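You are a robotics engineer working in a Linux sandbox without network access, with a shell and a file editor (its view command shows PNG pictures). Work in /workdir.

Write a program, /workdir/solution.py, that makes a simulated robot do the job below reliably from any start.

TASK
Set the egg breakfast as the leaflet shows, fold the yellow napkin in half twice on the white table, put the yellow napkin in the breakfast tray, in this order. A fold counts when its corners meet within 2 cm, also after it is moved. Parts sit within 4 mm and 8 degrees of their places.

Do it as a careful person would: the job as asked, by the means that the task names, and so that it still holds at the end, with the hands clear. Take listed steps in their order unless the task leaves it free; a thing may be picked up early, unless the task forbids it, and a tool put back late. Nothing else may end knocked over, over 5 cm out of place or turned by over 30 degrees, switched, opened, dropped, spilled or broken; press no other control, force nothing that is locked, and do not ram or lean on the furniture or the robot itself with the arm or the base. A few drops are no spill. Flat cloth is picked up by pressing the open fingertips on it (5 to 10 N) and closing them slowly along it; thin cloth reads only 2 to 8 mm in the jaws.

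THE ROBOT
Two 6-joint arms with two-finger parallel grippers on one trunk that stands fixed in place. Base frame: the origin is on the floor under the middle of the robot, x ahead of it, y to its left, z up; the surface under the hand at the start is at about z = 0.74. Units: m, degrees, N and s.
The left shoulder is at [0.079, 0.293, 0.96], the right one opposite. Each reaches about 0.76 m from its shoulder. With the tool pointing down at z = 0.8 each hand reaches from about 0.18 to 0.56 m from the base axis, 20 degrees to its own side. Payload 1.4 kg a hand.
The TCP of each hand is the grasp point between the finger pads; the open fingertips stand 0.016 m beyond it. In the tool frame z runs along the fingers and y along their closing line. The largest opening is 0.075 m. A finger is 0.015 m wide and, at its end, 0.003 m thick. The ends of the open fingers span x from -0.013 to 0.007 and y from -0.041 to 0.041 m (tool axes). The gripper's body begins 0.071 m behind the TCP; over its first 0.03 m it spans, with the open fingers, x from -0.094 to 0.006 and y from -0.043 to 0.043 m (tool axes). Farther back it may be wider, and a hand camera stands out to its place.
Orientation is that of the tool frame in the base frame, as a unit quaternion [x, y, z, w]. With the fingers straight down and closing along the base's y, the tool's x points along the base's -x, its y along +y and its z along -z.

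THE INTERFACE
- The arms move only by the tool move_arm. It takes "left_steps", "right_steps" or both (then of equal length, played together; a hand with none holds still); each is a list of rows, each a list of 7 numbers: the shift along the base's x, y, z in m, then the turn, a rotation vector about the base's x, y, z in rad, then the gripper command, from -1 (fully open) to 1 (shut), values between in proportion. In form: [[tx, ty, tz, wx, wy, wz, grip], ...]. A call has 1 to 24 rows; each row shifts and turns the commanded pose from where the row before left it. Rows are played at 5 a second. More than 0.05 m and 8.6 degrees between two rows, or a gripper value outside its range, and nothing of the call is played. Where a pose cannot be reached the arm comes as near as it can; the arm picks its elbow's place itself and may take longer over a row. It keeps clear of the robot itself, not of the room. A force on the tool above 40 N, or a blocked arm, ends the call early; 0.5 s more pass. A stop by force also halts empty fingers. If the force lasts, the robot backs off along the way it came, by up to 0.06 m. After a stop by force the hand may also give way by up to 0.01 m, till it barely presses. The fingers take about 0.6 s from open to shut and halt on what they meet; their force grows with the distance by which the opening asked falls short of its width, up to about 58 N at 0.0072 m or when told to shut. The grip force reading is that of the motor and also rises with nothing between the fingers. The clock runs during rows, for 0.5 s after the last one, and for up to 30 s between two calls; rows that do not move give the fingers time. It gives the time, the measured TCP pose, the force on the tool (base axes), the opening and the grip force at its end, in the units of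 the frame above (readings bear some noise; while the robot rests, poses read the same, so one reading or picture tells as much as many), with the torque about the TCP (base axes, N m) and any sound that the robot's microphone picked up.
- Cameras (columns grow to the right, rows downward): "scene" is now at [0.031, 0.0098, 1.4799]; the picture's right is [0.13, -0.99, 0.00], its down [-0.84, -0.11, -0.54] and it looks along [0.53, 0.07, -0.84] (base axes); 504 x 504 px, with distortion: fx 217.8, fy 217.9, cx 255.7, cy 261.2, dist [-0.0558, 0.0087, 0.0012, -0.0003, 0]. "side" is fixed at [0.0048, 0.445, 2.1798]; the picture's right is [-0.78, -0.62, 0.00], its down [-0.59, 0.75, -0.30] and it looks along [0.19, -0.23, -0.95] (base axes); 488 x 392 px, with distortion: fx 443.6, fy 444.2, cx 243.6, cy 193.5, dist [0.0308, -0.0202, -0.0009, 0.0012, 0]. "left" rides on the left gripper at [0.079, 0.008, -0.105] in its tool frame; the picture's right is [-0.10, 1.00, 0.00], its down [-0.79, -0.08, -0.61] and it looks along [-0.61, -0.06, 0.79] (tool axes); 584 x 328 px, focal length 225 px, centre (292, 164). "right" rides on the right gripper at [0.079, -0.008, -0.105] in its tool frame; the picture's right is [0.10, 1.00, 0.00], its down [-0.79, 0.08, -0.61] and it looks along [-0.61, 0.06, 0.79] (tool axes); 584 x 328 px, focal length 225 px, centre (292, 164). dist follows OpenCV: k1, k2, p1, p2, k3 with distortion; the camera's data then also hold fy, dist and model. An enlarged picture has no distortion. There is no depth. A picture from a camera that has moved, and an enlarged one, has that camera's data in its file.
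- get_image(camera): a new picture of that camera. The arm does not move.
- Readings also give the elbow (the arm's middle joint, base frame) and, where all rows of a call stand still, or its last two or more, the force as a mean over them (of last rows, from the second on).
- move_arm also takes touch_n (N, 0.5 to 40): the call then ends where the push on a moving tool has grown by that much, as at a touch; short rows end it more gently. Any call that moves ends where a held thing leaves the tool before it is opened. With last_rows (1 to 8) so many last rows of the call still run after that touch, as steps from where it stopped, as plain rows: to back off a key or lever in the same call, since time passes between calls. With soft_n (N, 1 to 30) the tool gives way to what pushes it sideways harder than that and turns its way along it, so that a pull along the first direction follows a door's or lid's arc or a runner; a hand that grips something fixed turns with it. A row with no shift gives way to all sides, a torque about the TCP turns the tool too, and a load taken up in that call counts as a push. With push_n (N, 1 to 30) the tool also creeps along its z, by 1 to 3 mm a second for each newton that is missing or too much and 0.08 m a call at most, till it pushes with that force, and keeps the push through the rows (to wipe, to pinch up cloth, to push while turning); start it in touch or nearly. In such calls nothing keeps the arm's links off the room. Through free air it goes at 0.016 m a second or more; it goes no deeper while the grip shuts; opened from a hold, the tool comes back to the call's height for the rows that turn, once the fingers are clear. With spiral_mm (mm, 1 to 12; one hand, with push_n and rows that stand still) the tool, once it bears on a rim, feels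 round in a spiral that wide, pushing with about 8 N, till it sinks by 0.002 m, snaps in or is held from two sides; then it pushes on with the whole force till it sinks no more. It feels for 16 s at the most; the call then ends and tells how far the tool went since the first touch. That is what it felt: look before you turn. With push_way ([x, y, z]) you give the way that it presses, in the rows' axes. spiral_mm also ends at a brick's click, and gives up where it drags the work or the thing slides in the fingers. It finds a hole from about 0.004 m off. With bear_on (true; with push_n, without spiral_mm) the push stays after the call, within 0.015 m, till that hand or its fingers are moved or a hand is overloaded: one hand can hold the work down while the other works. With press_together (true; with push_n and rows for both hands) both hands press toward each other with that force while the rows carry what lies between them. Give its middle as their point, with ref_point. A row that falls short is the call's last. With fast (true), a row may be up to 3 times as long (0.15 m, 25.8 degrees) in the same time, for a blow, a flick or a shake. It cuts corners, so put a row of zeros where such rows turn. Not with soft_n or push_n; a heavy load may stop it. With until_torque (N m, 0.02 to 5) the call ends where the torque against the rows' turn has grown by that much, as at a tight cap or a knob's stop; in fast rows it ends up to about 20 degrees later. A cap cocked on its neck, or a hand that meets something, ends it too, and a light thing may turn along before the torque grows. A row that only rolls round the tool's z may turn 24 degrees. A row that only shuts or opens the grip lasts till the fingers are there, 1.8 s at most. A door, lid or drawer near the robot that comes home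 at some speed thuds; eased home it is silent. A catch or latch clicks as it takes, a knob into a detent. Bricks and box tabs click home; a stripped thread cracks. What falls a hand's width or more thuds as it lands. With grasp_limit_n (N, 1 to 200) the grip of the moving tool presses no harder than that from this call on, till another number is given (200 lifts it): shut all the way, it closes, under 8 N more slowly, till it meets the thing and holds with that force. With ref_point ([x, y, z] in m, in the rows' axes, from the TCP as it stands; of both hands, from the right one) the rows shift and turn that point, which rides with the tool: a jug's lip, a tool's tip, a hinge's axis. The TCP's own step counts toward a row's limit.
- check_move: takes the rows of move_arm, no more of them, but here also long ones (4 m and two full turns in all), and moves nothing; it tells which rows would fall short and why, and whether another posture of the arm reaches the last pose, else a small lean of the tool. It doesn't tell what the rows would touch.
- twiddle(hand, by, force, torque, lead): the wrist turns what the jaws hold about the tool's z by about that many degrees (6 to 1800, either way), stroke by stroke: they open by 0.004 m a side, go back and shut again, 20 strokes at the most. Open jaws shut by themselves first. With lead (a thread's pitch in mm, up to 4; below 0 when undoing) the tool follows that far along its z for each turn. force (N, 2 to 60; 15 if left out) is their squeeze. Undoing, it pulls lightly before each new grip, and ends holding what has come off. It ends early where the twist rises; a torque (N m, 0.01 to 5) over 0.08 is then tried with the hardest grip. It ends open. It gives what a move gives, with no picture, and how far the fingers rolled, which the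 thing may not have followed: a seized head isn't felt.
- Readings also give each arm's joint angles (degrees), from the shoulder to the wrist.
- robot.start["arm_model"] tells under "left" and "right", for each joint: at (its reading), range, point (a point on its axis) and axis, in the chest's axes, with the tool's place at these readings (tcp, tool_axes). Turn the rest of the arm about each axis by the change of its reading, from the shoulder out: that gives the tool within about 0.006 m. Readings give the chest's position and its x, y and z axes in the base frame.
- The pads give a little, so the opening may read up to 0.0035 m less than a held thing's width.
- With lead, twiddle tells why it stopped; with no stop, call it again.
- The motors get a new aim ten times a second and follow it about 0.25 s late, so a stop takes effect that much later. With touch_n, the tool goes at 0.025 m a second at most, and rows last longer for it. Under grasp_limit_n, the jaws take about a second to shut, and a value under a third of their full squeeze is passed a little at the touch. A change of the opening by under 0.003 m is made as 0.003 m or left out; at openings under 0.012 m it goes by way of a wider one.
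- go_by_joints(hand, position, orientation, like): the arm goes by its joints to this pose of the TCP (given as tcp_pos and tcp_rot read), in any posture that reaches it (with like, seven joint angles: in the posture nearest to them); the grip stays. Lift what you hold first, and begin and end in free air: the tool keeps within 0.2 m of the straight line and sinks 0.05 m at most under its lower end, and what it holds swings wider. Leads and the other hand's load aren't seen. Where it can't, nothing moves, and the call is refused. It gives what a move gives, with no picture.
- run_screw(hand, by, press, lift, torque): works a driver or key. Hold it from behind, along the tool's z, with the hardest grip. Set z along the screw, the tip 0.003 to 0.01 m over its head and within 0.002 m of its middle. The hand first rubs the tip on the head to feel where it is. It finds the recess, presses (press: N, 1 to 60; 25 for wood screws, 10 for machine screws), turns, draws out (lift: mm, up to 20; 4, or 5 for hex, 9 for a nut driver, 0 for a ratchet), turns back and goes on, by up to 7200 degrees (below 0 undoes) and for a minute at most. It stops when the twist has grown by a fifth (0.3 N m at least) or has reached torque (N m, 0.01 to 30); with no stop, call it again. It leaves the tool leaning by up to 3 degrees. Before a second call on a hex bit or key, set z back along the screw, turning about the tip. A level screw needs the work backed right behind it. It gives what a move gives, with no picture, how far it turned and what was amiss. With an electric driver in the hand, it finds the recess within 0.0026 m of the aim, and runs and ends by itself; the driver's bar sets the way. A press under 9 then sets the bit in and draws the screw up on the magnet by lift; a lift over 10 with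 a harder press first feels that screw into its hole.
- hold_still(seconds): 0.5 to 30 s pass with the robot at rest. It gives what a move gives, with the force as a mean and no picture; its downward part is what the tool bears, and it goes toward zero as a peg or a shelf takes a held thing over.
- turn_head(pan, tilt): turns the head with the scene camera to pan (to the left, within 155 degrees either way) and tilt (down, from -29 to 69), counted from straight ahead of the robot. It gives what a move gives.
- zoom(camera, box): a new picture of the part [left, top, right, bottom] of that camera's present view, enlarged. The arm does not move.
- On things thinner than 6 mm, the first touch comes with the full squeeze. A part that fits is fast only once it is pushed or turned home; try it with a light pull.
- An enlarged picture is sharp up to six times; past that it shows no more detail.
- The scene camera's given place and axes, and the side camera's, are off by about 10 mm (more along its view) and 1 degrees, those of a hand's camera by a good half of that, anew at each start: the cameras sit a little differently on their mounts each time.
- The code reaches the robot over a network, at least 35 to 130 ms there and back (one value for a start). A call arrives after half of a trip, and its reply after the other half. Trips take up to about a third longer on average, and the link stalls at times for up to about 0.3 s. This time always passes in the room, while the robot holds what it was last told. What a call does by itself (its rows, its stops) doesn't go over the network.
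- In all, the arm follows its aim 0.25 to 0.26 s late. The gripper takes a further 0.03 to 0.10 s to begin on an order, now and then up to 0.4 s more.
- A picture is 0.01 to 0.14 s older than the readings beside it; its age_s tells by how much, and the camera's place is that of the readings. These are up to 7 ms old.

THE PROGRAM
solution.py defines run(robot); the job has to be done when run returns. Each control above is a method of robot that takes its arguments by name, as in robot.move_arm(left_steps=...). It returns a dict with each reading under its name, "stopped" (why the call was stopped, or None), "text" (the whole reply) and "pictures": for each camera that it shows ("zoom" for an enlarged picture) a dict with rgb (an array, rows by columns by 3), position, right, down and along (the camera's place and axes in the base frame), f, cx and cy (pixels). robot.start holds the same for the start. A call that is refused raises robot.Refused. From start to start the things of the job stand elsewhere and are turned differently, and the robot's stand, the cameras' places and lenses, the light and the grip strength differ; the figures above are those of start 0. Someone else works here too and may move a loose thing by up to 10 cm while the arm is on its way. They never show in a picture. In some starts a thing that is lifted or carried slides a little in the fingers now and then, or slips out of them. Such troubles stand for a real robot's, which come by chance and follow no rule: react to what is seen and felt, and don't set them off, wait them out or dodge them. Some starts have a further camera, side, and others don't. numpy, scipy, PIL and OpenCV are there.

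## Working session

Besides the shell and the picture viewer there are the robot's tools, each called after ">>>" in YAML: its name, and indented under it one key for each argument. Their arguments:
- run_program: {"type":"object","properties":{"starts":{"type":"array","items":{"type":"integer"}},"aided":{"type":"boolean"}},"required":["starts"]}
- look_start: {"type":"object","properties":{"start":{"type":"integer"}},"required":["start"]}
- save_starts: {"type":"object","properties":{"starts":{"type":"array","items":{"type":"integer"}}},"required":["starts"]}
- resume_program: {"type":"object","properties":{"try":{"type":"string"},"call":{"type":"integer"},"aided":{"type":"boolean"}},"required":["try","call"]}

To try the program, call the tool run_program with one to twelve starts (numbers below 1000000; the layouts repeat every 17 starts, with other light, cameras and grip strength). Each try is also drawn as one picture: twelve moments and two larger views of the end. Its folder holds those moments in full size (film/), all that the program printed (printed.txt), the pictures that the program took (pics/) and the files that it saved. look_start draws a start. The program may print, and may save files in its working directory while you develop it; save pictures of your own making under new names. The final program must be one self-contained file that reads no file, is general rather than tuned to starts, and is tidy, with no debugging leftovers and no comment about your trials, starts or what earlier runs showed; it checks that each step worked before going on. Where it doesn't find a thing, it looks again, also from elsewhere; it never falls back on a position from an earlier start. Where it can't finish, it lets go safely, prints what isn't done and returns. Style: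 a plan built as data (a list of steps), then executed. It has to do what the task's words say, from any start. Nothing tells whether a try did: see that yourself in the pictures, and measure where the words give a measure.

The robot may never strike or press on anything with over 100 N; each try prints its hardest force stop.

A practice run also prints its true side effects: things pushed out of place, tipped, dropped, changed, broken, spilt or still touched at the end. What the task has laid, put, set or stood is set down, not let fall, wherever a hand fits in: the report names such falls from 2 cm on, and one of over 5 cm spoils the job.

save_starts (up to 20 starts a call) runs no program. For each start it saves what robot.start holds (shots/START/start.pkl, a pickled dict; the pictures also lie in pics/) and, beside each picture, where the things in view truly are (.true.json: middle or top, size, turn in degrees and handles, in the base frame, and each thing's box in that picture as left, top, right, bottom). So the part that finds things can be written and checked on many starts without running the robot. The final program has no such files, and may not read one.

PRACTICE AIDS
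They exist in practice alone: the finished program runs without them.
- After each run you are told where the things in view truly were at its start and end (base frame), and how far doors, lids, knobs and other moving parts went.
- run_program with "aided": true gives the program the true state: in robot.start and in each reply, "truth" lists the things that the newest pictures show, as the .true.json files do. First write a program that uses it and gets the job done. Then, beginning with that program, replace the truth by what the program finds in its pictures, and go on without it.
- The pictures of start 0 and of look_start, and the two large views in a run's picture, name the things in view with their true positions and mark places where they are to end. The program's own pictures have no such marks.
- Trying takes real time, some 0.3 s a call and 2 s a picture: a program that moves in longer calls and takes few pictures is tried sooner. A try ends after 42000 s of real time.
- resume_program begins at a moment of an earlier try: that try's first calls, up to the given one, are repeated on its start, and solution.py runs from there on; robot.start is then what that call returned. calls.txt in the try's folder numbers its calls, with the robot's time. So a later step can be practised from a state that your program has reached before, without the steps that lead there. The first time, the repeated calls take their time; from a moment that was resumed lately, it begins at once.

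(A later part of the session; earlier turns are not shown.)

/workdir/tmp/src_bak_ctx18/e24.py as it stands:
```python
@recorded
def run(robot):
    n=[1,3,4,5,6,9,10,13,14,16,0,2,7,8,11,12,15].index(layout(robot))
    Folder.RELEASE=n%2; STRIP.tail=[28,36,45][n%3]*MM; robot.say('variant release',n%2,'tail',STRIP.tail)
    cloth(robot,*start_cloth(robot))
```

```bash
cd /workdir; cat src/p9c_folder.py
```

```text
# ---------------------------------------------------------------- folding the napkin

def swerve(levers, paths):
    """How far the flat napkin turns as a fingertip draws it along each of some paths.

    Points are complex numbers, and the levers run from the napkin's middle to the fingertip.
    """
    turns, gyration = 0, 0.135
    for step in np.diff(paths, axis=0):
        turns = turns + (np.conj(levers * np.exp(1j * turns)) * step).imag / (gyration ** 2 + np.abs(levers) ** 2)
    return turns


def complex_of(point):
    return point[0] + 1j * point[1]


class Bite:
    """How a corner is drawn over the table's left edge and gripped there (mm).

    These are the cloth's thickness, how far the corner juts out, and how far from the near hem the fingers take it.
    The drawing finger, which points that far below level (degrees), presses `ahead` of the near hem and `inward` along it.
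    """

    def __init__(self, thickness, overhang, tail, ahead, inward, pitch=32, gain=1.0):
        self.thickness, self.overhang, self.tail = thickness * MM, overhang * MM, tail * MM
        self.ahead, self.inward, self.pitch, self.gain = ahead * MM, inward * MM, pitch, gain

    def spot(self, corner, along):
        return on_table(corner + self.ahead * np.cross(along, Z) - self.inward * along, self.thickness)


SHEET, STRIP, PACKET = Bite(2, 25, 21, 60, 52, gain=1.07), Bite(4, 26, 26, 55, 50), Bite(8, 34, 12, 48, 48, pitch=40)


class Folder:
    """Folds the napkin and lays it in the tray.

    Cloth is taken by its faces: the left hand grips what has been drawn over the table's left edge, and the right hand
    grips the hem that the left hand has raised.  Corners are counted anticlockwise from the far right one.
    """
    SAIL = unit([0.145, 0.11, 0.275])
    APEX, TIGHT, RELEASE = 0.177, 0.0, 0.012

    def __init__(self, cell):
        self.cell, self.body, self.belief, self.hands = cell, cell.body, cell.belief, Hands(cell)
        self.left, self.right = self.body.arms
        self.width, self.length, self.yaw = 0.0, 0.0, 90 * DEG

    # ---- seeing

    def outline(self, arm=None, height=MM, around=None):
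        """The napkin as a hand or, with no arm, the head sees it; the head looks to the left of the tray by default."""
        if arm:
            return Outline(self.belief.look(arm, around), self.cell.whites[arm.side], height)
        y = self.belief.tray[1, 3]
        picture = self.belief.look(None, box(0.18, 0.75, y + 0.08, y + 0.62) if around is None else around)
        for arm in self.body.arms:
            for centre, radius in zip(*arm.spheres(arm.pose, arm.gap)):
                picture.block(np.tile(centre, (3, 1)), radius * picture.scale(centre))
        return Outline(picture, self.cell.whites['scene'], height)

    def survey(self, height=MM, yaw=0.0):
        """The napkin's outline and corners, seen with the arms out of the way, and with the head turned if need be."""
        self.cell.park(*self.body.arms)
        for pan in (None, 25, 0):
            if pan is not None:
                self.body.turn_head(pan, 57)
            with suppress(Trouble):
                outline = self.outline(None, height, None if pan is None else box(0.18, 0.8, -0.3, 0.65))
                return outline, outline.square(yaw)
        raise Trouble('the napkin is not to be seen')

    def measure(self):
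        """The corners of the flat napkin, of which the tray may hide the first."""
        corners = self.survey()[1]
        corners[0] = corners[1] + corners[3] - corners[2]
        width, length = map(norm, sides(corners))
        if abs(norm(corners[2] - corners[0]) - norm(corners[3] - corners[1])) > 0.06 or min(width, length) < 0.3:
            raise Trouble('the napkin does not lie flat')
        self.width, self.length = max(self.width, width), max(self.length, length)
        return corners

    def strip(self):
        return self.folded(self.width, self.length / 2, 2 * MM)

    def packet(self):
        return self.folded(self.width / 2, self.length / 2, 3 * MM, self.yaw)

    def folded(self, width, length, height, yaw=0.0):
        """The corners of the napkin, which should have been folded to about this size."""
        corners = self.survey(height, yaw)[1]
        if np.abs(np.linalg.norm(sides(corners), axis=1) - [width, length]).max() > 0.045:
            raise Trouble('the fold has not come out square')
        return corners

    def corner(self, near, ways, reach):
        """A corner on the table as the head sees it, or where it is expected if it is hidden."""
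        with suppress(Trouble):
            return on_table(self.outline(None, 2 * MM).corner(near, ways, reach))
        return near

    def sight(self, arm, fix, ways, reach):
        """Betters a hand's fix of a corner, unless that is hidden from the hand.  Returns how far from the old fix it was seen."""
        with suppress(Trouble):
            outline, before = self.outline(arm, fix.point[2] - TABLE), fix.point
            seen = outline.corner(before, ways, reach)
            fix.add(outline.picture.eye, seen)
            return seen - before
        return np.zeros(3)

    def jutting(self, near, along, bite):
        """The corner by the table's edge as if it didn't droop, seen from the left hand straight above the edge."""
        arm, edge = self.left, self.cell.left
        self.cell.travel({arm: self.hands.posture(arm, on_table(near) + np.array([36, -14, 57]) * MM, slanted(-47, 40), (15, 25, 10))},
                         {arm: 0})
        outline = self.outline(arm, bite.thickness / 2)
        (x, y), close = outline.points[:, :2].T, outline.around(near, 0.07)
        hem = outline.outermost(close & (np.abs(y - min(edge, near[1]) + 13 * MM) < 9 * MM), np.cross(Z, along))
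        tip = outline.outermost(close & (np.abs(x - hem[0] - 0.02) < 0.02), Y)
        return on_table(hem + along * (tip[1] + 0.08 * max(tip[1] - edge, 0) - hem[1]) / along[1])

    def holds(self, arm):
        return 0.3 * MM < arm.gap < 14 * MM

    def insist(self, *arms):
        if not all(map(self.holds, arms)):
            raise Trouble('the napkin has slipped out')

    # ---- moving it over the table

    def free(self):
        """Draws the napkin out from under the tray if that stands on it, while the right hand lifts the tray's rim."""
        for _ in range(3):
            corners = self.measure()
            hem = corners[0] + np.linspace(0, 1, 30)[:, None] * (corners[3] - corners[0])
            gap = (np.abs(apply(inv(self.belief.tray), hem)[:, :2]) - TRAY.HALF).max(1).min()
            if gap > 3 * MM:
                return
            rim, spot = self.lift_rim(), on_table(corners.mean(0) + 0.11 * Y, SHEET.thickness)
            try:
                self.haul([spot, spot + (18 * MM - gap) * Y])
            finally:
                self.lower_rim(rim)
            self.cell.find_tray()
        raise Trouble('the tray stands on the napkin')

    def lift_rim(self):
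        """Tips the tray a little by its left wall.  Returns the tool's pose for setting it down."""
        arm, tray, opening = self.right, self.belief.tray, 35 * MM
        out = tray[:3, 0] * np.sign(tray[1, 0])
        ahead = np.cross(out, Z)
        rim = tray[:3, 3] + (TRAY.HALF[0] - TRAY.WALL / 2) * out - 0.01 * ahead + 11 * MM * Z
        T = self.hands.posture(arm, rim, pointing(heading(ahead), 20 * DEG), (5, 40, 2), [0.06 * Z], opening=opening, room=2 * MM)
        self.cell.travel({arm: shifted(T, 0.06 * Z)}, {arm: opening})
        self.body.move({arm: arm.line(shifted(T, 0.025 * Z), 0.07)}, rest=1)
        self.body.settle({arm: arm.target}, MM, 2)
        self.body.move({arm: arm.line(T, 0.05)}, rest=1)
        self.body.grip(arm, 0, 4)
        self.body.grip(arm, 0, 2)
        if abs(arm.gap - TRAY.WALL) < 6 * MM:
            tipped = nudge(np.r_[0, 0, 0, 3.6 * DEG * ahead], tray[:3, 3] - TRAY.HALF[0] * out) @ T
            self.body.move({arm: arm.line(tipped, 0.04)}, rest=2, free=False, pushes=[2 * Z])
        return T

    def lower_rim(self, T):
        arm = self.right
        self.body.move({arm: arm.line(T, 0.04)}, rest=1, free=False)
        self.body.grip(arm, 35 * MM, 3)
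        self.body.move({arm: arm.line(shifted(T, 0.06 * Z), 0.07)}, free=False)
        self.cell.park(*self.body.arms)

    def haul(self, points):
        wish = pointing(heading(points[len(points) // 2] - self.left.base))
        self.hands.drag(self.left, points, wish, (25, 15, 60), 7)

    @property
    def nearest(self):
        """How near to the robot the left hand can grip at the table's edge."""
        return 0.345 if self.cell.left < 0.388 else 0.325

    def bring(self):
        """Draws the flat napkin to where both hands can take its near hem.  Returns its corners."""
        for attempt in range(4):
            corners = self.measure()
            spot = complex_of(SHEET.spot(corners[2], unit(sides(corners)[0])))
            path = spot + np.linspace(0, 1j, 12) * (self.cell.left + SHEET.overhang - corners[2, 1]) / SHEET.gain
            later = path[-1] + (complex_of(corners.T) - spot) * np.exp(1j * swerve(spot - complex_of(corners.mean(0)), path))
            misses = [(self.nearest - later[2].real) / (6 * MM), (0.316 - later[3].real) / (6 * MM), (later[2].real - 0.38) / 0.02,
                      abs(np.angle(later[1] - later[2]) + 3 * DEG) / (7 * DEG)]
            course = self.course(corners)
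            if max(misses) < 1 + 0.8 * attempt or norm(course[-1] - course[0]) < 8 * MM:
                return corners
            self.haul(course)
        raise Trouble('the napkin cannot be brought within reach')

    def course(self, corners):
        """The fingertip's way that brings the flat napkin beside the table's edge, and turns it square as it trails."""
        corner, left, far = map(complex_of, (corners[2], *sides(corners)))
        u, v, bulge = (grid.ravel() for grid in np.meshgrid(*[np.linspace(0.1, 0.9, 12)] * 2, np.linspace(-0.16, 0.16, 5)))
        spots, levers = corner - u * left + v * far, (0.5 - u) * left + (v - 0.5) * far
        goal = np.clip(corner.real, self.nearest, 0.36) + 1j * (self.cell.left - 0.02)
        shares, turns = np.linspace(0, 1, 25)[:, None], 4 * DEG - np.angle(far)
        for _ in range(2):
            ways = goal + (spots - corner) * np.exp(1j * turns) - spots
            paths = spots + shares * ways * (1 + 4j * bulge * (1 - shares))
            turns = swerve(levers, paths)
        lacks = [np.abs(turns + np.angle(far) - 4 * DEG) / (4 * DEG), np.abs(bulge) / 0.12,
                 (paths.imag.max(0) - self.cell.left + 0.023) / 0.002, (max(self.cell.near + 0.03, 0.265) - paths.real.min(0)) / 0.005,
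                 (0.07 - (np.conj(levers) * ways).real / np.abs(ways)) / 0.05,
                 (np.abs(paths - complex_of(self.left.base)).max(0) - 0.5) / 0.04]
        best = paths[::4, (np.maximum(lacks, 0) ** 2).sum(0).argmin()]
        return [np.array([point.real, point.imag, TABLE + SHEET.thickness]) for point in best]

    # ---- taking it at the table's edge

    def by_edge(self, x):
        """Gives the open left hand's pose at the table's edge, for a height of the lower fingertip and a share of the way out."""
        point, out = np.array([x, self.cell.left + 9 * MM, TABLE + 6 * MM]), np.array([-0.03, 0.05, 0])
        R = self.hands.posture(self.left, point, slanted(-47, 27), (15, 25, 10), [out - 0.015 * Z, out + 0.06 * Z], opening=OPEN)[:3, :3]
        return lambda height, share=0.0: opened(held_at(on_table(point + share * out, height), R, END), OPEN)

    def reach_under(self, at, height):
        """Brings the open left hand down beside the table, and near to its edge."""
        arm = self.left
        self.cell.travel({arm: at(0.03, 1)}, {arm: OPEN})
        self.body.move(through({arm: [arm.target, at(height, 1), at(height, 0.4)]}, 0.08), rest=1)
        self.body.settle({arm: arm.target}, 2 * MM, 1)

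    def find_edges(self):
        """Sees where the table ends beside the napkin, and has the left hand feel exactly where that is."""
        outline, corners = self.survey()
        start, white = on_table(corners[2] + 0.02 * X - 0.02 * Y), self.cell.whites['scene']
        self.cell.left = table_edge(outline.picture, white, start, Y, 0.35 * X)
        self.cell.near = -table_edge(outline.picture, white, start, -X, -0.35 * Y)
        self.cell.backdrop.pose[0, 3] = max(self.cell.backdrop.pose[0, 3], corners[:, 0].max() + 0.02)
        arm, at = self.left, self.by_edge(self.nearest + 0.035)
        self.reach_under(at, -0.02)
        spot = self.hands.touch(arm, at(-0.02), Y, self.cell.left, 3, 8 * MM)
        felt = apply(arm.pose, spot)[1]
        self.cell.left = np.clip(self.cell.left, felt - 7 * MM, felt + 7 * MM)
        self.belief.feel(arm, spot, Y, self.cell.left)
        self.body.move(through({arm: [arm.pose, at(-0.02, 1), at(0.03, 1)]}, 0.08), free=False)

    def present(self, corner, along, bite):
        """Draws the cloth until a corner juts over the table's edge, and returns where that corner is.

        The near hem runs `along` to the corner.
        """
        for attempt in range(5):
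            lack = self.cell.left + bite.overhang - corner[1]
            if abs(lack) > (4 + attempt) * MM:
                spot = bite.spot(corner, along)
                points = [spot, spot + lack / bite.gain * Y]
                corner = corner + bite.gain * self.hands.drag(self.left, points, slanted(-48, bite.pitch), (15, 25, 10), 4.5)
            elif attempt:
                return corner
            corner = self.jutting(corner, along, bite)
        raise Trouble("the napkin cannot be drawn over the table's edge")

    def grip(self, corner, bite):
        """Raises the lower finger under the jutting cloth, and shuts the upper one on it.  Tells whether that holds it."""
        arm, at, low = self.left, self.by_edge(corner[0] + bite.tail), -bite.overhang - 8 * MM
        self.reach_under(at, low)
        for gap in np.array([5, 10, 15]) * MM:
            under = against(at(low), OPEN, Y, self.cell.left + gap)
            up = shifted(under, (6 * MM - low) * Z)
            self.body.move({arm: arm.line(under, 0.05) + [under] + arm.line(up, 0.05, under)}, rest=1, free=False)
            if up[2, 3] - arm.pose[2, 3] < 14 * MM:
                openings, shut = np.linspace(OPEN, 0, 7), opened(shifted(up, 2 * MM * Z), -OPEN)
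                self.body.move({arm: [opened(shut, opening) for opening in openings[1:]]}, {arm: openings}, rest=3, free=False)
                if self.holds(arm):
                    return True
                break
        self.body.grip(arm, 0.05, 2)
        self.hands.draw({arm: [0.03 * Y, 0.045 * Y + 0.08 * Z]})
        return False

    def take(self, find, bite):
        """Takes the cloth with the left hand by the third of the corners that `find` gives.  Returns where they all lay then."""
        for _ in range(3):
            corners = on_table(find())
            with suppress(Trouble):
                corner = self.present(corners[2], unit(corners[2] - corners[3]), bite)
                if self.grip(corner, bite):
                    return corners + corner - corners[2]
        raise Trouble('the napkin cannot be gripped')

    # ---- the first fold

    def fold_once(self):
        """Hangs the napkin from its near corners, lays its free half out towards the robot, and brings the held half back on it."""
        corner, other = self.take(self.bring, SHEET)[2:]
        other = self.corner(other, (-X, -Y), 0.08)
        along, hold = unit(corner - other), flat(fingertips(self.left.pose) - corner)
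        insets, tail = {self.left: -hold @ along}, hold @ np.cross(along, Z)
        self.raise_hem(other, insets[self.left])
        insets[self.right] = self.straddle(other)
        Drape(self, insets, tail).fold()
        self.smooth(self.strip(), 3, STRIP)

    def raise_hem(self, corner, inset):
        """Lifts the left hand until the near hem rises steeply from its other corner."""
        arm, start = self.left, fingertips(self.left.pose)
        way = corner + (max(self.width, self.length) - inset + self.TIGHT) * self.SAIL - start
        self.hands.glide([{arm: (start + [across, across, up] * way, slanted(-48, 27 + 28 * up), (15, 20, 25))}
                          for across, up in ((0.06, 0.25), (0.4, 0.7), (1, 1))], 0.09, rest=2)
        self.insist(arm)

    def straddle(self, corner):
        """Grips the rising hem with the right hand, and returns about how far from its corner."""
        arm, opening, wish = self.right, 0.07, slanted(heading(self.SAIL) / DEG + 3, 36, 0)
        for up in np.array([42, 58, 74]) * MM:
            self.cell.park(arm)
            corner = self.corner(corner, (level(-140 * DEG),), 0.06)
            point = corner + np.array([8.2, 29.5, 33]) * MM + (up - 45 * MM) * self.SAIL + 22 * MM * wish[:, 2]
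            T = self.hands.posture(arm, point, wish, (10, 10, 8), [-0.05 * wish[:, 2]], opening=opening)
            before = shifted(T, -0.05 * T[:3, 2])
            with suppress(Trouble):
                self.cell.travel({arm: before}, {arm: opening})
                self.body.settle({arm: before}, 1.5 * MM, 2)
                self.body.move({arm: arm.line(T, 0.05)}, rest=1, free=False)
                self.body.play({arm: [arm.aim] * 6}, {arm: [0.05, 0.03, 0.015, 0]}, grasp_limit_n=200)
                if self.holds(arm):
                    return up - 5 * MM
                self.body.grip(arm, opening, 2)
                self.body.move({arm: arm.line(before, 0.06)}, free=False)
        raise Trouble("the napkin's second corner cannot be gripped")

    # ---- the second fold

    def fold_again(self):
        """Turns the strip's left end over, and lays it on the right end."""
        corner, other = self.take(self.strip, STRIP)[2:]
        arm, other = self.left, self.corner(other, (-X, -Y), 0.06)
        along, start = unit(corner - other), on_table(fingertips(arm.pose))
        ahead = np.cross(along, Z)
        hold = (start - corner) @ ahead * ahead - (start - corner) @ along * along
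        span, fix = norm(other + hold - start), Fix(other + 5 * MM * (ahead - along), 5 * MM)

        def key(back, height, turned):
            point = fix.point + hold - 3 * MM * ahead + (back - MM) * along + height * Z
            return {arm: (point, rot((36 + 109 * turned) * DEG * ahead) @ slanted(-45, 0), (15, 20, 25))}

        keys = [key(0.97 * span, 0.035, 0.1), key(0.78 * span, 0.11, 0.3), key(0.48 * span, 0.171, 0.55), key(0.087, 0.156, 0.68)]
        for _ in range(3):
            self.hands.glide(keys + [key(0.048, 0.122, 0.8), key(0.017, 0.073, 0.95)], 0.085, rest=1)
            self.insist(arm)
            self.sight(arm, fix, (-ahead, -along), 0.04)
            self.hands.glide([key(0.003, 0.04, 1)], 0.06, rest=1)
            slid = self.sight(arm, fix, (-ahead, -along), 0.035)
            if norm(slid) < 7 * MM:
                break
            fix = Fix(fix.point + slid / 2, 5 * MM)
            keys = [key(0.025, 0.08, 0.95)]
        self.hands.glide([key(0, 0.024, 1), key(0, 0.014, 1)], 0.04, rest=1)
        out = unit(-along - 0.35 * ahead)
        self.body.play({arm: [arm.aim] * 3}, {arm: [self.RELEASE]})
        self.hands.draw({arm: [0.01 * out + 0.004 * Z, 0.036 * out + 0.006 * Z, 0.045 * out + 0.06 * Z]})
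        self.smooth(self.packet(), 2, PACKET)

    def smooth(self, corners, which, bite):
        """Strokes the layers at a corner flat, from within."""
        arm, tip = self.left, on_table(corners[which], bite.thickness / 2)
        inward = unit(flat(unit(corners[which - 1] - tip) + unit(corners[which - 3] - tip)))
        T = self.hands.posture(arm, tip + 0.016 * inward, pointing(heading(tip - arm.base)), (12, 12, 60), [0.05 * inward + 0.06 * Z])
        self.cell.travel({arm: shifted(T, 0.05 * inward + 0.06 * Z)}, {arm: 0})
        self.body.move(through({arm: [arm.target, shifted(T, 0.045 * inward + 0.02 * Z), shifted(T, 0.007 * Z)]}, 0.06), free=False)
        self.hands.touch(arm, T, Z, tip[2], 3)
        self.body.move({arm: arm.line(shifted(arm.pose, 0.06 * Z), 0.06, arm.pose)}, free=False)

    # ---- into the tray

    def turn_packet(self):
        """Turns the packet until its loose corners point over the table's edge.  Returns its corners, those third."""
        goal = -20 * DEG
        for attempt in range(4):
            corners = self.packet()
            lack = goal - heading(corners[0] - corners[2]) - 45 * DEG
            if abs(lack) < (15 + 5 * attempt) * DEG:
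                return corners
            self.hands.twirl(self.left, on_table(corners.mean(0), PACKET.thickness), lack)
            self.yaw = goal
        raise Trouble('the folded napkin cannot be turned')

    def put_in_tray(self):
        """Lifts the packet by its four loose corners, and lays it on the tray's bed from the opposite corner on."""
        corners, arm, tray = self.take(self.turn_packet, PACKET), self.left, self.belief.tray
        start, way, diagonal = fingertips(arm.target), unit(corners[0] - corners[2]), np.hypot(self.width, self.length) / 2
        hang, skew = diagonal - (start - corners[2]) @ way, wrap(heading(arm.target[:3, 2]) - heading(way)) / DEG
        across = level(wrap(4 * heading(tray[:3, 0])) / 4 - 45 * DEG)
        far = apply(tray, TRAY.BED) + (diagonal / 2 - 0.004) * across

        def key(point, way, pitch=45):
            return {arm: (point, rot(heading(way) * Z) @ rot(pitch * DEG * Y) @ slanted(skew, 0), (40, 12, 15))}

        def over(back, height):
            return key(far - back * across + height * Z, across)

        self.hands.glide([key(start + out * way + up * Z, way, pitch) for out, up, pitch in
                          ((0.005, 0.04, 32), (0.04, 0.125, 42), (0.1, hang + 0.005, 45), (0.12, hang + 0.05, 45))], 0.09, rest=2)
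        self.insist(arm)
        back = next((back for back in np.arange(0.004, 0.07, 0.005) if arm.margin(held_at(
            far - back * across + (hang + 0.03) * Z, slanted(heading(far - arm.base) / DEG, 12), END)) > 6 * DEG), 0.07)
        halfway = on_table((start + 0.12 * way + far - back * across) / 2, hang + 0.055)
        self.hands.glide([key(halfway, way + across), over(back, hang + 0.03)], 0.12, rest=3)
        self.hands.glide([over(back, hang - 0.005), over(max(back + 0.025, 0.042), hang - 0.035), over(0.107, hang - 0.095),
                          over(hang - 0.049, 0.07), over(hang - 0.012, 0.034), over(hang, 0.018)], 0.06, rest=1)
        self.insist(arm)
        self.body.move({arm: [opened(arm.target, opening * MM) for opening in (4, 8, 8)]}, {arm: [18 * MM]}, free=False)
        self.hands.draw({arm: [-0.012 * across + 0.006 * Z, -0.03 * across + 0.016 * Z, -0.04 * across + 0.07 * Z]})

    def check_tray(self):
        """Looks whether the folded napkin lies within the tray's bed."""
        self.cell.park(*self.body.arms)
        tray = self.belief.tray
        outline = self.outline(None, 0.015, apply(tray, box(-0.17, 0.17, -0.22, 0.15, 0, 0.02)))
        if np.abs(apply(inv(tray), outline.points) - TRAY.BED)[:, :2].max() > TRAY.HALF[0] + 0.015:
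            raise Trouble('the napkin does not lie within the tray')

    def let_go(self):
        """Lowers what the hands still hold to the table, lets go of it and clears the hands away."""
        arms = [arm for arm in self.body.arms if arm.opening == 0 and self.holds(arm)]
        with suppress(Trouble):
            if arms:
                self.hands.draw({arm: [min(0, TABLE + 0.03 - fingertips(arm.target)[2]) * Z] for arm in arms})
                self.hands.open(arms, 0.03)
                self.hands.draw({arm: [0.06 * Z - 0.04 * arm.target[:3, 2]] for arm in arms})
        self.cell.park(*self.body.arms)


class Drape:
    """The first fold, from when both hands hold the near hem, each some way in from its corner.

    Places count from the middle of the lane's near end: `ahead` along it, and `left` across it.
    """

    def __init__(self, folder, insets, tail):
        self.folder, self.hands, self.insets = folder, folder.hands, insets
        self.arms = left, right = folder.body.arms
        self.tails = {left: tail, right: 0.02}
        edge, tray = folder.cell.left, apply(folder.belief.tray, TRAY.HALF[0] * np.array([X, -X]))[:, 1].max()
        self.yaw, self.back = (4 * DEG, 0.045) if edge > 0.448 else (0.0, 0.065)
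        self.ahead, self.left = level(self.yaw), level(self.yaw + np.pi / 2)
        middle = np.array([0.365, np.clip(tray + folder.width / 2 + 0.02, edge - 0.208, edge - 0.19), TABLE])
        self.corners = {arm: middle + arm.sign * folder.width / 2 * self.left for arm in self.arms}
        self.hem = unit(fingertips(left.target) - fingertips(right.target))
        self.skew = np.arcsin(self.hem @ right.target[:3, 2]) / DEG + 4

    def key(self, ahead, height, pitches):
        """Both hands that far ahead of the lower corners and above them, and pitched down by so many degrees."""
        left, right = self.arms
        wishes = {left: (rot(pitches[0] * DEG * Y) @ slanted(-48, 27), (15, 20, 25)),
                  right: (rot(pitches[1] * DEG * Y) @ slanted(self.skew, 0), (45, 6, 20))}
        return {arm: (self.corners[arm] + ahead * self.ahead + height * Z - arm.sign * (self.insets[arm] - MM) * self.left,
                      rot(self.yaw * Z) @ wish, leeway) for arm, (wish, leeway) in wishes.items()}

    def hang(self, height):
        """Lifts the napkin clear of the table, keeping the hem just slack."""
        left, right = self.arms
        top = self.key(-self.back, height, (36, 25))
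        starts, ends = (np.array(points) for points in ([fingertips(arm.target) for arm in self.arms], [top[arm][0] for arm in self.arms]))
        keys = []
        for share, up in ((0.12, 0.16), (0.35, 0.42), (0.6, 0.68), (0.82, 0.88)):
            hem = rot(share * between(self.hem, self.left)) @ self.hem
            middle = starts.mean(0) + [share * up, share, up] * (ends - starts).mean(0)
            half = ((1 - share) * norm(starts[0] - starts[1]) + share * norm(ends[0] - ends[1]) - 6 * MM) / 2
            ahead = unit(np.cross(hem, Z))
            frame = np.c_[ahead, hem, np.cross(ahead, hem)] @ rot((90 - 65 * share) * DEG * Y)
            keys.append({left: (middle + half * hem, blend(left.target, pose(rotation=top[left][1]), share)[:3, :3], top[left][2]),
                         right: (middle - half * hem, frame @ slanted(self.skew, 0), top[right][2])})
        self.hands.glide(keys + [top], 0.11, rest=3)
        self.folder.insist(*self.arms)

    def see_inset(self, arm):
        """Sees how far the hanging napkin sticks out beside the fingers, on their camera's side."""
        with suppress(Trouble):
            x, y, _ = self.folder.outline(arm).in_tool(arm.pose, 12 * MM).T
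            seen = x[(np.abs(y - 2 * MM) < 0.01) & (x < 0.1)].max(initial=0) - 6 * MM
            self.insets[arm] = np.clip(seen, self.insets[arm] - 0.012, self.insets[arm] + 0.012)

    def see_hem(self):
        """Sees where the lower corners have come to lie.  The right arm may hide its own."""
        left, right = self.arms
        with suppress(Trouble):
            outline = self.folder.outline(None, 2 * MM)
            self.corners[left] = on_table(outline.corner(self.corners[left], (-self.ahead, self.left), 0.07))
            self.corners[right] = on_table(outline.hem_end(self.corners[left], -self.folder.width * self.left, -self.ahead))
            self.corners[right] = on_table(outline.corner(self.corners[right], (-self.ahead, -self.left), 0.04))

    def sight(self, fixes, reach):
        """Has each hand see the corner under it, and aims beside that by as much as its own will shift on release."""
        left, right = self.arms
        beside = {left: (self.tails[left] - self.tails[right] + 9 * MM) * self.ahead + 3 * MM * self.left,
                  right: 6 * MM * self.ahead - 4 * MM * self.left}
        for arm, fix in fixes.items():
            self.folder.sight(arm, fix, (-self.ahead, arm.sign * self.left), reach)
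            self.corners[arm] = fix.point + beside[arm]

    def fold(self):
        (left, right), key, glide = self.arms, self.key, self.hands.glide
        hang, apex, tail = self.folder.length - 0.02, self.folder.APEX, 0.02
        self.hang(hang + 0.02)
        self.see_inset(right)
        glide([key(0.01 - self.back, hang - 0.005, (36, 25)), key(0.085 - self.back, hang - 0.04, (40, 25)),
               key(0.125, hang - 0.075, (40, 20)), key(0.165, 0.22, (40, 18))], 0.08)
        self.see_hem()
        fixes = {arm: Fix(corner) for arm, corner in self.corners.items()}
        glide([key(self.folder.length / 2 + 0.01, apex, (40, 15)), key(tail + 0.115, apex - 0.01, (36, 15)),
               key(tail + 0.052, 0.115, (25, 20)), key(tail + 0.023, 0.07, (14, 28))], 0.07, rest=1)
        self.folder.insist(*self.arms)
        self.sight(fixes, 0.04)
        glide([key(tail + 0.006, 0.04, (4, 36))], 0.05, rest=1)
        self.sight(fixes, 0.02)
        glide([key(tail, 0.021, (0, 40)), key(tail, 0.012, (0, 40))], 0.04, rest=1)
        self.release()

    def release(self):
        """Draws the fingers out from the corners."""
        left, right = self.arms
        for arm, up in ((right, 0.014), (left, 0.008)):
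            self.hands.open([arm], 18 * MM)
            out = -unit(flat(arm.target[:3, 2]))
            self.hands.draw({arm: [0.034 * out + up * Z, 0.042 * out + 0.06 * Z]})
```

```bash
cd /workdir; cat src/p9a_napkin_sight.py src/p9b_hands.py; cat src/e24.py
```

```text
# ---------------------------------------------------------------- seeing the napkin and the table's edges

class Outline:
    """The napkin's silhouette in a picture, laid on the level plane at some height over the table.

    Its points are `open` where nothing borders on them that might hide more of the napkin.
    """

    def __init__(self, picture, white, height):
        mask = (is_yellow(picture.channels - white) & (picture.blocked == 0)).astype(np.uint8)
        mask = cv2.morphologyEx(mask, cv2.MORPH_OPEN, np.ones((2, 2)))
        mask = cv2.morphologyEx(mask, cv2.MORPH_CLOSE, np.ones((9, 9)))
        contours = cv2.findContours(mask, cv2.RETR_EXTERNAL, cv2.CHAIN_APPROX_NONE)[0]
        least = 150 + 0.05 * max(map(cv2.contourArea, contours), default=0)
        contours = [contour[:, 0] for contour in contours if cv2.contourArea(contour) > least]
        if not contours:
            raise Trouble('the napkin is not to be seen')
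        self.picture, self.pixels = picture, np.vstack(contours) - 0.5
        self.points = picture.onto(self.pixels, TABLE + height)
        self.open = picture.shows(self.pixels[:, None] + 4 * np.array([[1, 0], [0, 1], [-1, 0], [0, -1]]), 0).all(1)

    def around(self, point, reach):
        return np.linalg.norm(self.points[:, :2] - point[:2], axis=1) < reach

    def outermost(self, among, way):
        """The point, among some, that lies farthest in a direction."""
        index = np.where(among, self.points @ way, -np.inf).argmax()
        if not (among & self.open)[index]:
            raise Trouble("the napkin's hem is not to be seen")
        return self.points[index]

    def corner(self, near, ways, reach):
        """The corner that bounds all layers in two directions, within reach of where it is expected."""
        tip = self.outermost(self.around(near, reach), sum(ways))
        offsets = self.points[self.around(tip, 14 * MM)] - tip
        if (offsets @ sum(ways)).max() > 0:
            raise Trouble("the napkin's corner is not where it should be")
        return tip + sum((offsets @ way).max() * way for way in ways)

    def hem_end(self, corner, way, outward):
        """Where the hem ends that runs from a corner about that way, judged by as much of it as is seen."""
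        points, along = [corner], unit(way)
        for share in np.arange(0.3, 1, 0.08):
            offsets = self.points - corner - share * way
            with suppress(Trouble):
                points.append(self.outermost((np.abs(offsets @ along) < 6 * MM) & (np.abs(offsets @ outward) < 0.06 * share + 0.01), outward))
        offsets = np.array(points[-5:]) - corner
        return corner + way + outward * (np.polyval(np.polyfit(offsets @ along, offsets @ outward, 1), norm(way)) if len(points) > 2 else 0)

    def square(self, yaw=0.0):
        """The corners of a rectangular outline, anticlockwise from the one on the far right when facing about yaw."""
        (x, y), _, angle = cv2.minAreaRect(self.points[:, :2].astype(np.float32))
        yaw += wrap(4 * (angle * DEG - yaw)) / 4
        ways = [level(yaw + k * np.pi / 2) for k in range(-1, 4)]
        return np.array([self.corner(np.array([x, y]), pair, 1.0) for pair in zip(ways, ways[1:])])

    def in_tool(self, T, depth):
        """The outline in the frame of a tool at T, laid on the plane that lies so far along the fingers."""
        eye = apply(inv(T), self.picture.eye)
        rays = np.c_[(self.pixels - self.picture.centre) / self.picture.f, np.ones(len(self.pixels))]
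        rays = rays @ (inv(T) @ self.picture.pose)[:3, :3].T
        return eye + rays * (depth - eye[2]) / rays[:, 2:]


class Fix:
    """Where a corner lies for one hand, from that hand's lines of sight to it.  Its height takes up the error in the hand's own."""

    def __init__(self, guess, height=2 * MM):
        self.weight = np.diag(1 / np.array([15 * MM, 15 * MM, 6 * MM]) ** 2)
        self.point = on_table(guess, height)

    def add(self, eye, seen):
        weight = (np.eye(3) - np.outer(unit(seen - eye), unit(seen - eye))) / MM ** 2
        self.weight = self.weight + weight
        self.point = self.point + np.linalg.solve(self.weight, weight @ (eye - self.point))


def sides(corners):
    """The ways along a rectangle's near hem to the left and along its left hem away from the robot, at full length."""
    return (corners[1] + corners[2] - corners[0] - corners[3]) / 2, (corners[0] + corners[1] - corners[2] - corners[3]) / 2


def table_edge(picture, white, start, way, along):
    """How far along `way` the white table ends, looking from the line that runs `along` from a point on it."""
    steps = np.arange(-0.02, 0.25, 0.5 * MM)
    points = lattice(start + np.linspace(0, 1, 80)[:, None] * along, steps[:, None] * way)
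    pixels = picture.project(points).reshape(80, -1, 2)
    tint = cv2.GaussianBlur(sample(picture.channels, pixels) - white, (0, 0), 2)
    drop = (tint[:, :-8, 0] - tint[:, 8:, 0]) * picture.shows(pixels[:, 8:]) * (tint[:, :-8, 1] < 0.3) * (tint[:, 8:, 1] < 0.4)
    drop = np.clip(drop, -0.4, 0.4).mean(0)
    begin = np.argmax(drop >= min(0.12, drop.max()))
    return float(start @ way + steps[4 + begin + drop[begin:begin + 16].argmax()])


# ---------------------------------------------------------------- moves for handling cloth

END = np.array([1, 0, 16]) * MM
END_CORNERS = np.array([[6, 0, 16], [-5, 0, 16], [-13, 0, 8]]) * MM


def flat(v):
    return np.asarray(v) * [1, 1, 0]


def on_table(point, height=0.0):
    return flat(point) + (TABLE + height) * Z


def fingertips(T):
    return apply(T, END)


def slanted(yaw, pitch, roll=-90):
    """A tool rotation that points to a heading and that far below level, by default with one finger over the other (degrees)."""
    return pointing(yaw * DEG, (90 - pitch) * DEG) @ rot(roll * DEG * Z)


def opened(T, opening):
    """The pose in which the lower finger stays where it is at T when the shut hand opens."""
    return shifted(T, np.sign(T[2, 1]) * T[:3, 1] * opening / 2)


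def leading(T, gap, normal):
    """The fingertips' corner that first meets a face with this normal; at an upright face, that of the lower finger."""
    corners = lattice(END_CORNERS, np.outer([gap / 2, gap / 2 + 3 * MM, -gap / 2, -gap / 2 - 3 * MM], Y))
    if normal[2] == 0:
        corners = corners[apply(T, corners)[:, 2] < fingertips(T)[2]]
    return corners[(apply(T, corners) @ normal).argmin()]


def against(T, gap, normal, offset):
    """The pose, shifted along the normal, in which the fingertips just meet the plane with that normal and offset."""
    return shifted(T, (offset - apply(T, leading(T, gap, normal)) @ normal) * normal)


def through(keys, speed):
    """For each arm a path that eases its fingertips through its key poses, in step with the other's."""
    tips = {arm: [T @ pose(END) for T in poses] for arm, poses in keys.items()}
    lengths = np.max([[max(norm((B - A)[:3, 3]), 0.14 * norm(rotvec(B @ inv(A)))) for A, B in zip(poses, poses[1:])]
                      for poses in tips.values()], axis=0)
    marks = np.r_[0, np.cumsum(lengths + 1e-6)]
    places = np.interp(eased(marks[-1], speed) * marks[-1], marks, np.arange(len(marks))) * (1 - 1e-9)
    return {arm: [blend(poses[int(u)], poses[int(u) + 1], u % 1) @ pose(-END) for u in places] for arm, poses in tips.items()}


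class Hands:
    """Moves of the fingertips, in which the wrists give way as far as reach and room demand."""
    TURNS = np.array([v for v in lattice(*(np.outer([0, 1, -1], axis) for axis in (X, Y, Z))) if 0 < np.abs(v).sum() < 3])

    def __init__(self, cell):
        self.cell, self.body = cell, cell.body

    def crowding(self, arm, T, opening=4 * MM, others=(), room=8 * MM):
        """The cost of a pose for coming near the joints' limits, the robot's body, the things or the other arm."""
        lacks = [(7 * DEG - arm.margin(T)) / (1.5 * DEG), (12 * MM - arm.guard(T)) / (3 * MM),
                 (room - self.cell.clearance(arm, T, opening, touching=True)) / (2 * MM),
                 (35 * MM - self.cell.apart({**dict(others), arm: T}, opening)) / (8 * MM)]
        return (np.maximum(lacks, 0) ** 2).sum()

    def posture(self, arm, point, wish, leeway=(15, 15, 15), also=(), start=None, **needs):
        """The pose with the fingertips at a point that keeps nearest to a wished rotation.

        The leeway is in degrees about the tool's axes.  The pose has to be possible `also` when shifted by some offsets.
        """
        def cost(x):
            T = held_at(point, wish @ rot(x), END)
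            return ((x / np.radians(leeway)) ** 2).sum() + sum(self.crowding(arm, shifted(T, by), **needs) for by in (0, *also))

        starts = [np.zeros(3)] + ([] if start is None else [rotvec(wish.T @ start[:3, :3])])
        best, x = min(((cost(x), x) for x in starts), key=first)
        turns, step = unit(self.TURNS), 12 * DEG
        while step > DEG and best > 0:
            for k, turn in enumerate(turns):
                value = cost(x + step * turn)
                if value < best - 1e-3:
                    best, x, turns = value, x + step * turn, np.roll(turns, -k, 0)
                    break
            else:
                step /= 2
        return held_at(point, wish @ rot(x), END)

    def glide(self, keys, speed, rest=0, opening=4 * MM):
        """Takes fingertips through keys, each of which gives some arms a point, a wished rotation and its leeway."""
        poses = {arm: [arm.target] for arm in keys[0]}
        for key in keys:
            for arm, wanted in key.items():
                latest = {other: path[-1] for other, path in poses.items()}
                poses[arm].append(self.posture(arm, *wanted, start=latest[arm], others=latest, opening=opening))
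        if self.body.move(through(poses, speed), rest=rest, free=False)['stopped']:
            raise Trouble('a hand has met something')

    def draw(self, ways, speed=0.05):
        """Takes each of some hands through offsets from where it is, without turning it."""
        keys = [{arm: (fingertips(arm.target) + by, arm.target[:3, :3]) for arm, by in zip(ways, offsets)}
                for offsets in zip(*ways.values())]
        self.glide(keys, speed, opening=max(arm.opening for arm in ways))

    def open(self, arms, opening):
        """Opens hands by raising the upper finger."""
        self.body.move({arm: [opened(arm.target, share * opening) for share in (0.5, 1, 1)] for arm in arms},
                       {arm: [opening] for arm in arms}, free=False)

    def touch(self, arm, T, normal, offset, force=5, margin=0.0):
        """Feels, near the pose T and from a margin before it, for a face of the table.  Returns the tool's spot that meets it."""
        T, push, share = against(T, arm.opening, normal, offset), -force * normal, 0
        for depth in np.arange(MM - margin, 20 * MM, 8 * MM):
            path = arm.line(shifted(T, -depth * normal), 0.035)
            shares = [share] * len(path) + ([1, 1] if share else [0.33, 0.66, 1, 1, 1])
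            self.body.move({arm: path}, rest=len(shares) - len(path), free=False, pushes=np.outer(shares, push))
            unhindered, share = arm.true(arm.goal + arm.give(arm.goal, push), arm.errors), 1
            if (fingertips(arm.pose) - fingertips(unhindered)) @ normal > 4.5 * MM:
                return leading(arm.pose, arm.opening, normal)
        raise Trouble('the table is not to be felt')

    def stroke(self, arm, keys, opening, force):
        """Presses the fingertips on cloth and slides them through key poses.  Returns how far they have gone."""
        height, low = fingertips(keys[0])[2], shifted(keys[0], 0.025 * Z)
        self.cell.travel({arm: shifted(low, 0.04 * Z)}, {arm: opening})
        self.body.move({arm: arm.line(low, 0.07)}, rest=1)
        self.body.settle({arm: low}, 1.5 * MM, 2)
        self.cell.belief.feel(arm, self.touch(arm, keys[0], Z, height), Z, height)
        start = fingertips(arm.pose)
        path = [against(shifted(T, start - fingertips(keys[0])), opening, Z, height) for T in through({arm: keys}, 0.06)[arm]]
        steps = flat(np.diff([start, *map(fingertips, path)], axis=0))
        pushes = force * (0.25 * steps / np.maximum(np.linalg.norm(steps, axis=1, keepdims=True), MM) - Z)
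        self.body.move({arm: path}, rest=2, free=False, pushes=pushes)
        end = fingertips(arm.pose)
        top = self.posture(arm, end + 0.055 * Z, keys[-1][:3, :3])
        self.body.move({arm: [held_at(end + 0.055 * share * Z, blend(keys[-1], top, share ** 2)[:3, :3], END)
                              for share in (0.02, 0.08, 0.2, 0.45, 0.8, 1)]}, free=False)
        return flat(end - start)

    def drag(self, arm, points, wish, leeway, force):
        """Draws cloth along with the shut fingers, through points on its top.  Returns how far they have gone."""
        needs = dict(also=[0.06 * Z + 0.012 * unit(flat(points[-1] - arm.base))], room=12 * MM)
        start = self.posture(arm, points[0], wish, leeway, **needs)
        end = self.posture(arm, points[-1], start[:3, :3], **needs)
        start = self.posture(arm, points[0], end[:3, :3], **needs)
        points = [*points[:-1], points[-1] + 2 * MM * unit(points[-1] - points[-2])]
        keys = [held_at(point, blend(start, end, k / (len(points) - 1))[:3, :3], END) for k, point in enumerate(points)]
        return self.stroke(arm, keys, 0.0, force)

    def twirl(self, arm, point, angle, opening=0.06):
        """Turns cloth about a point on its top, with the open fingers pressed on it."""
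        needs, options = dict(opening=opening, room=12 * MM), []
        for swing in (0, 15, -15, 30):
            middle = heading(point - arm.base) + swing * DEG
            keys = [self.posture(arm, point, pointing(middle + share * angle), (1, 25, 1), [0.05 * Z], **needs)
                    for share in np.linspace(-0.5, 0.5, 4)]
            options.append((sum(self.crowding(arm, T, **needs) + 6 * (1 + T[2, 2]) for T in keys), keys))
            if options[-1][0] < 2:
                break
        self.stroke(arm, min(options, key=first)[1], opening, 6)
@recorded
def run(robot):
    n=[1,3,4,5,6,9,10,13,14,16,0,2,7,8,11,12,15].index(layout(robot))
    STRIP.tail=[23,30][n%2]*MM; Folder.TIGHT=[0,6,12][n%3]*MM; robot.say('variant tail',I(STRIP.tail),'tight',I(Folder.TIGHT))
    cloth(robot,*start_cloth(robot))
```

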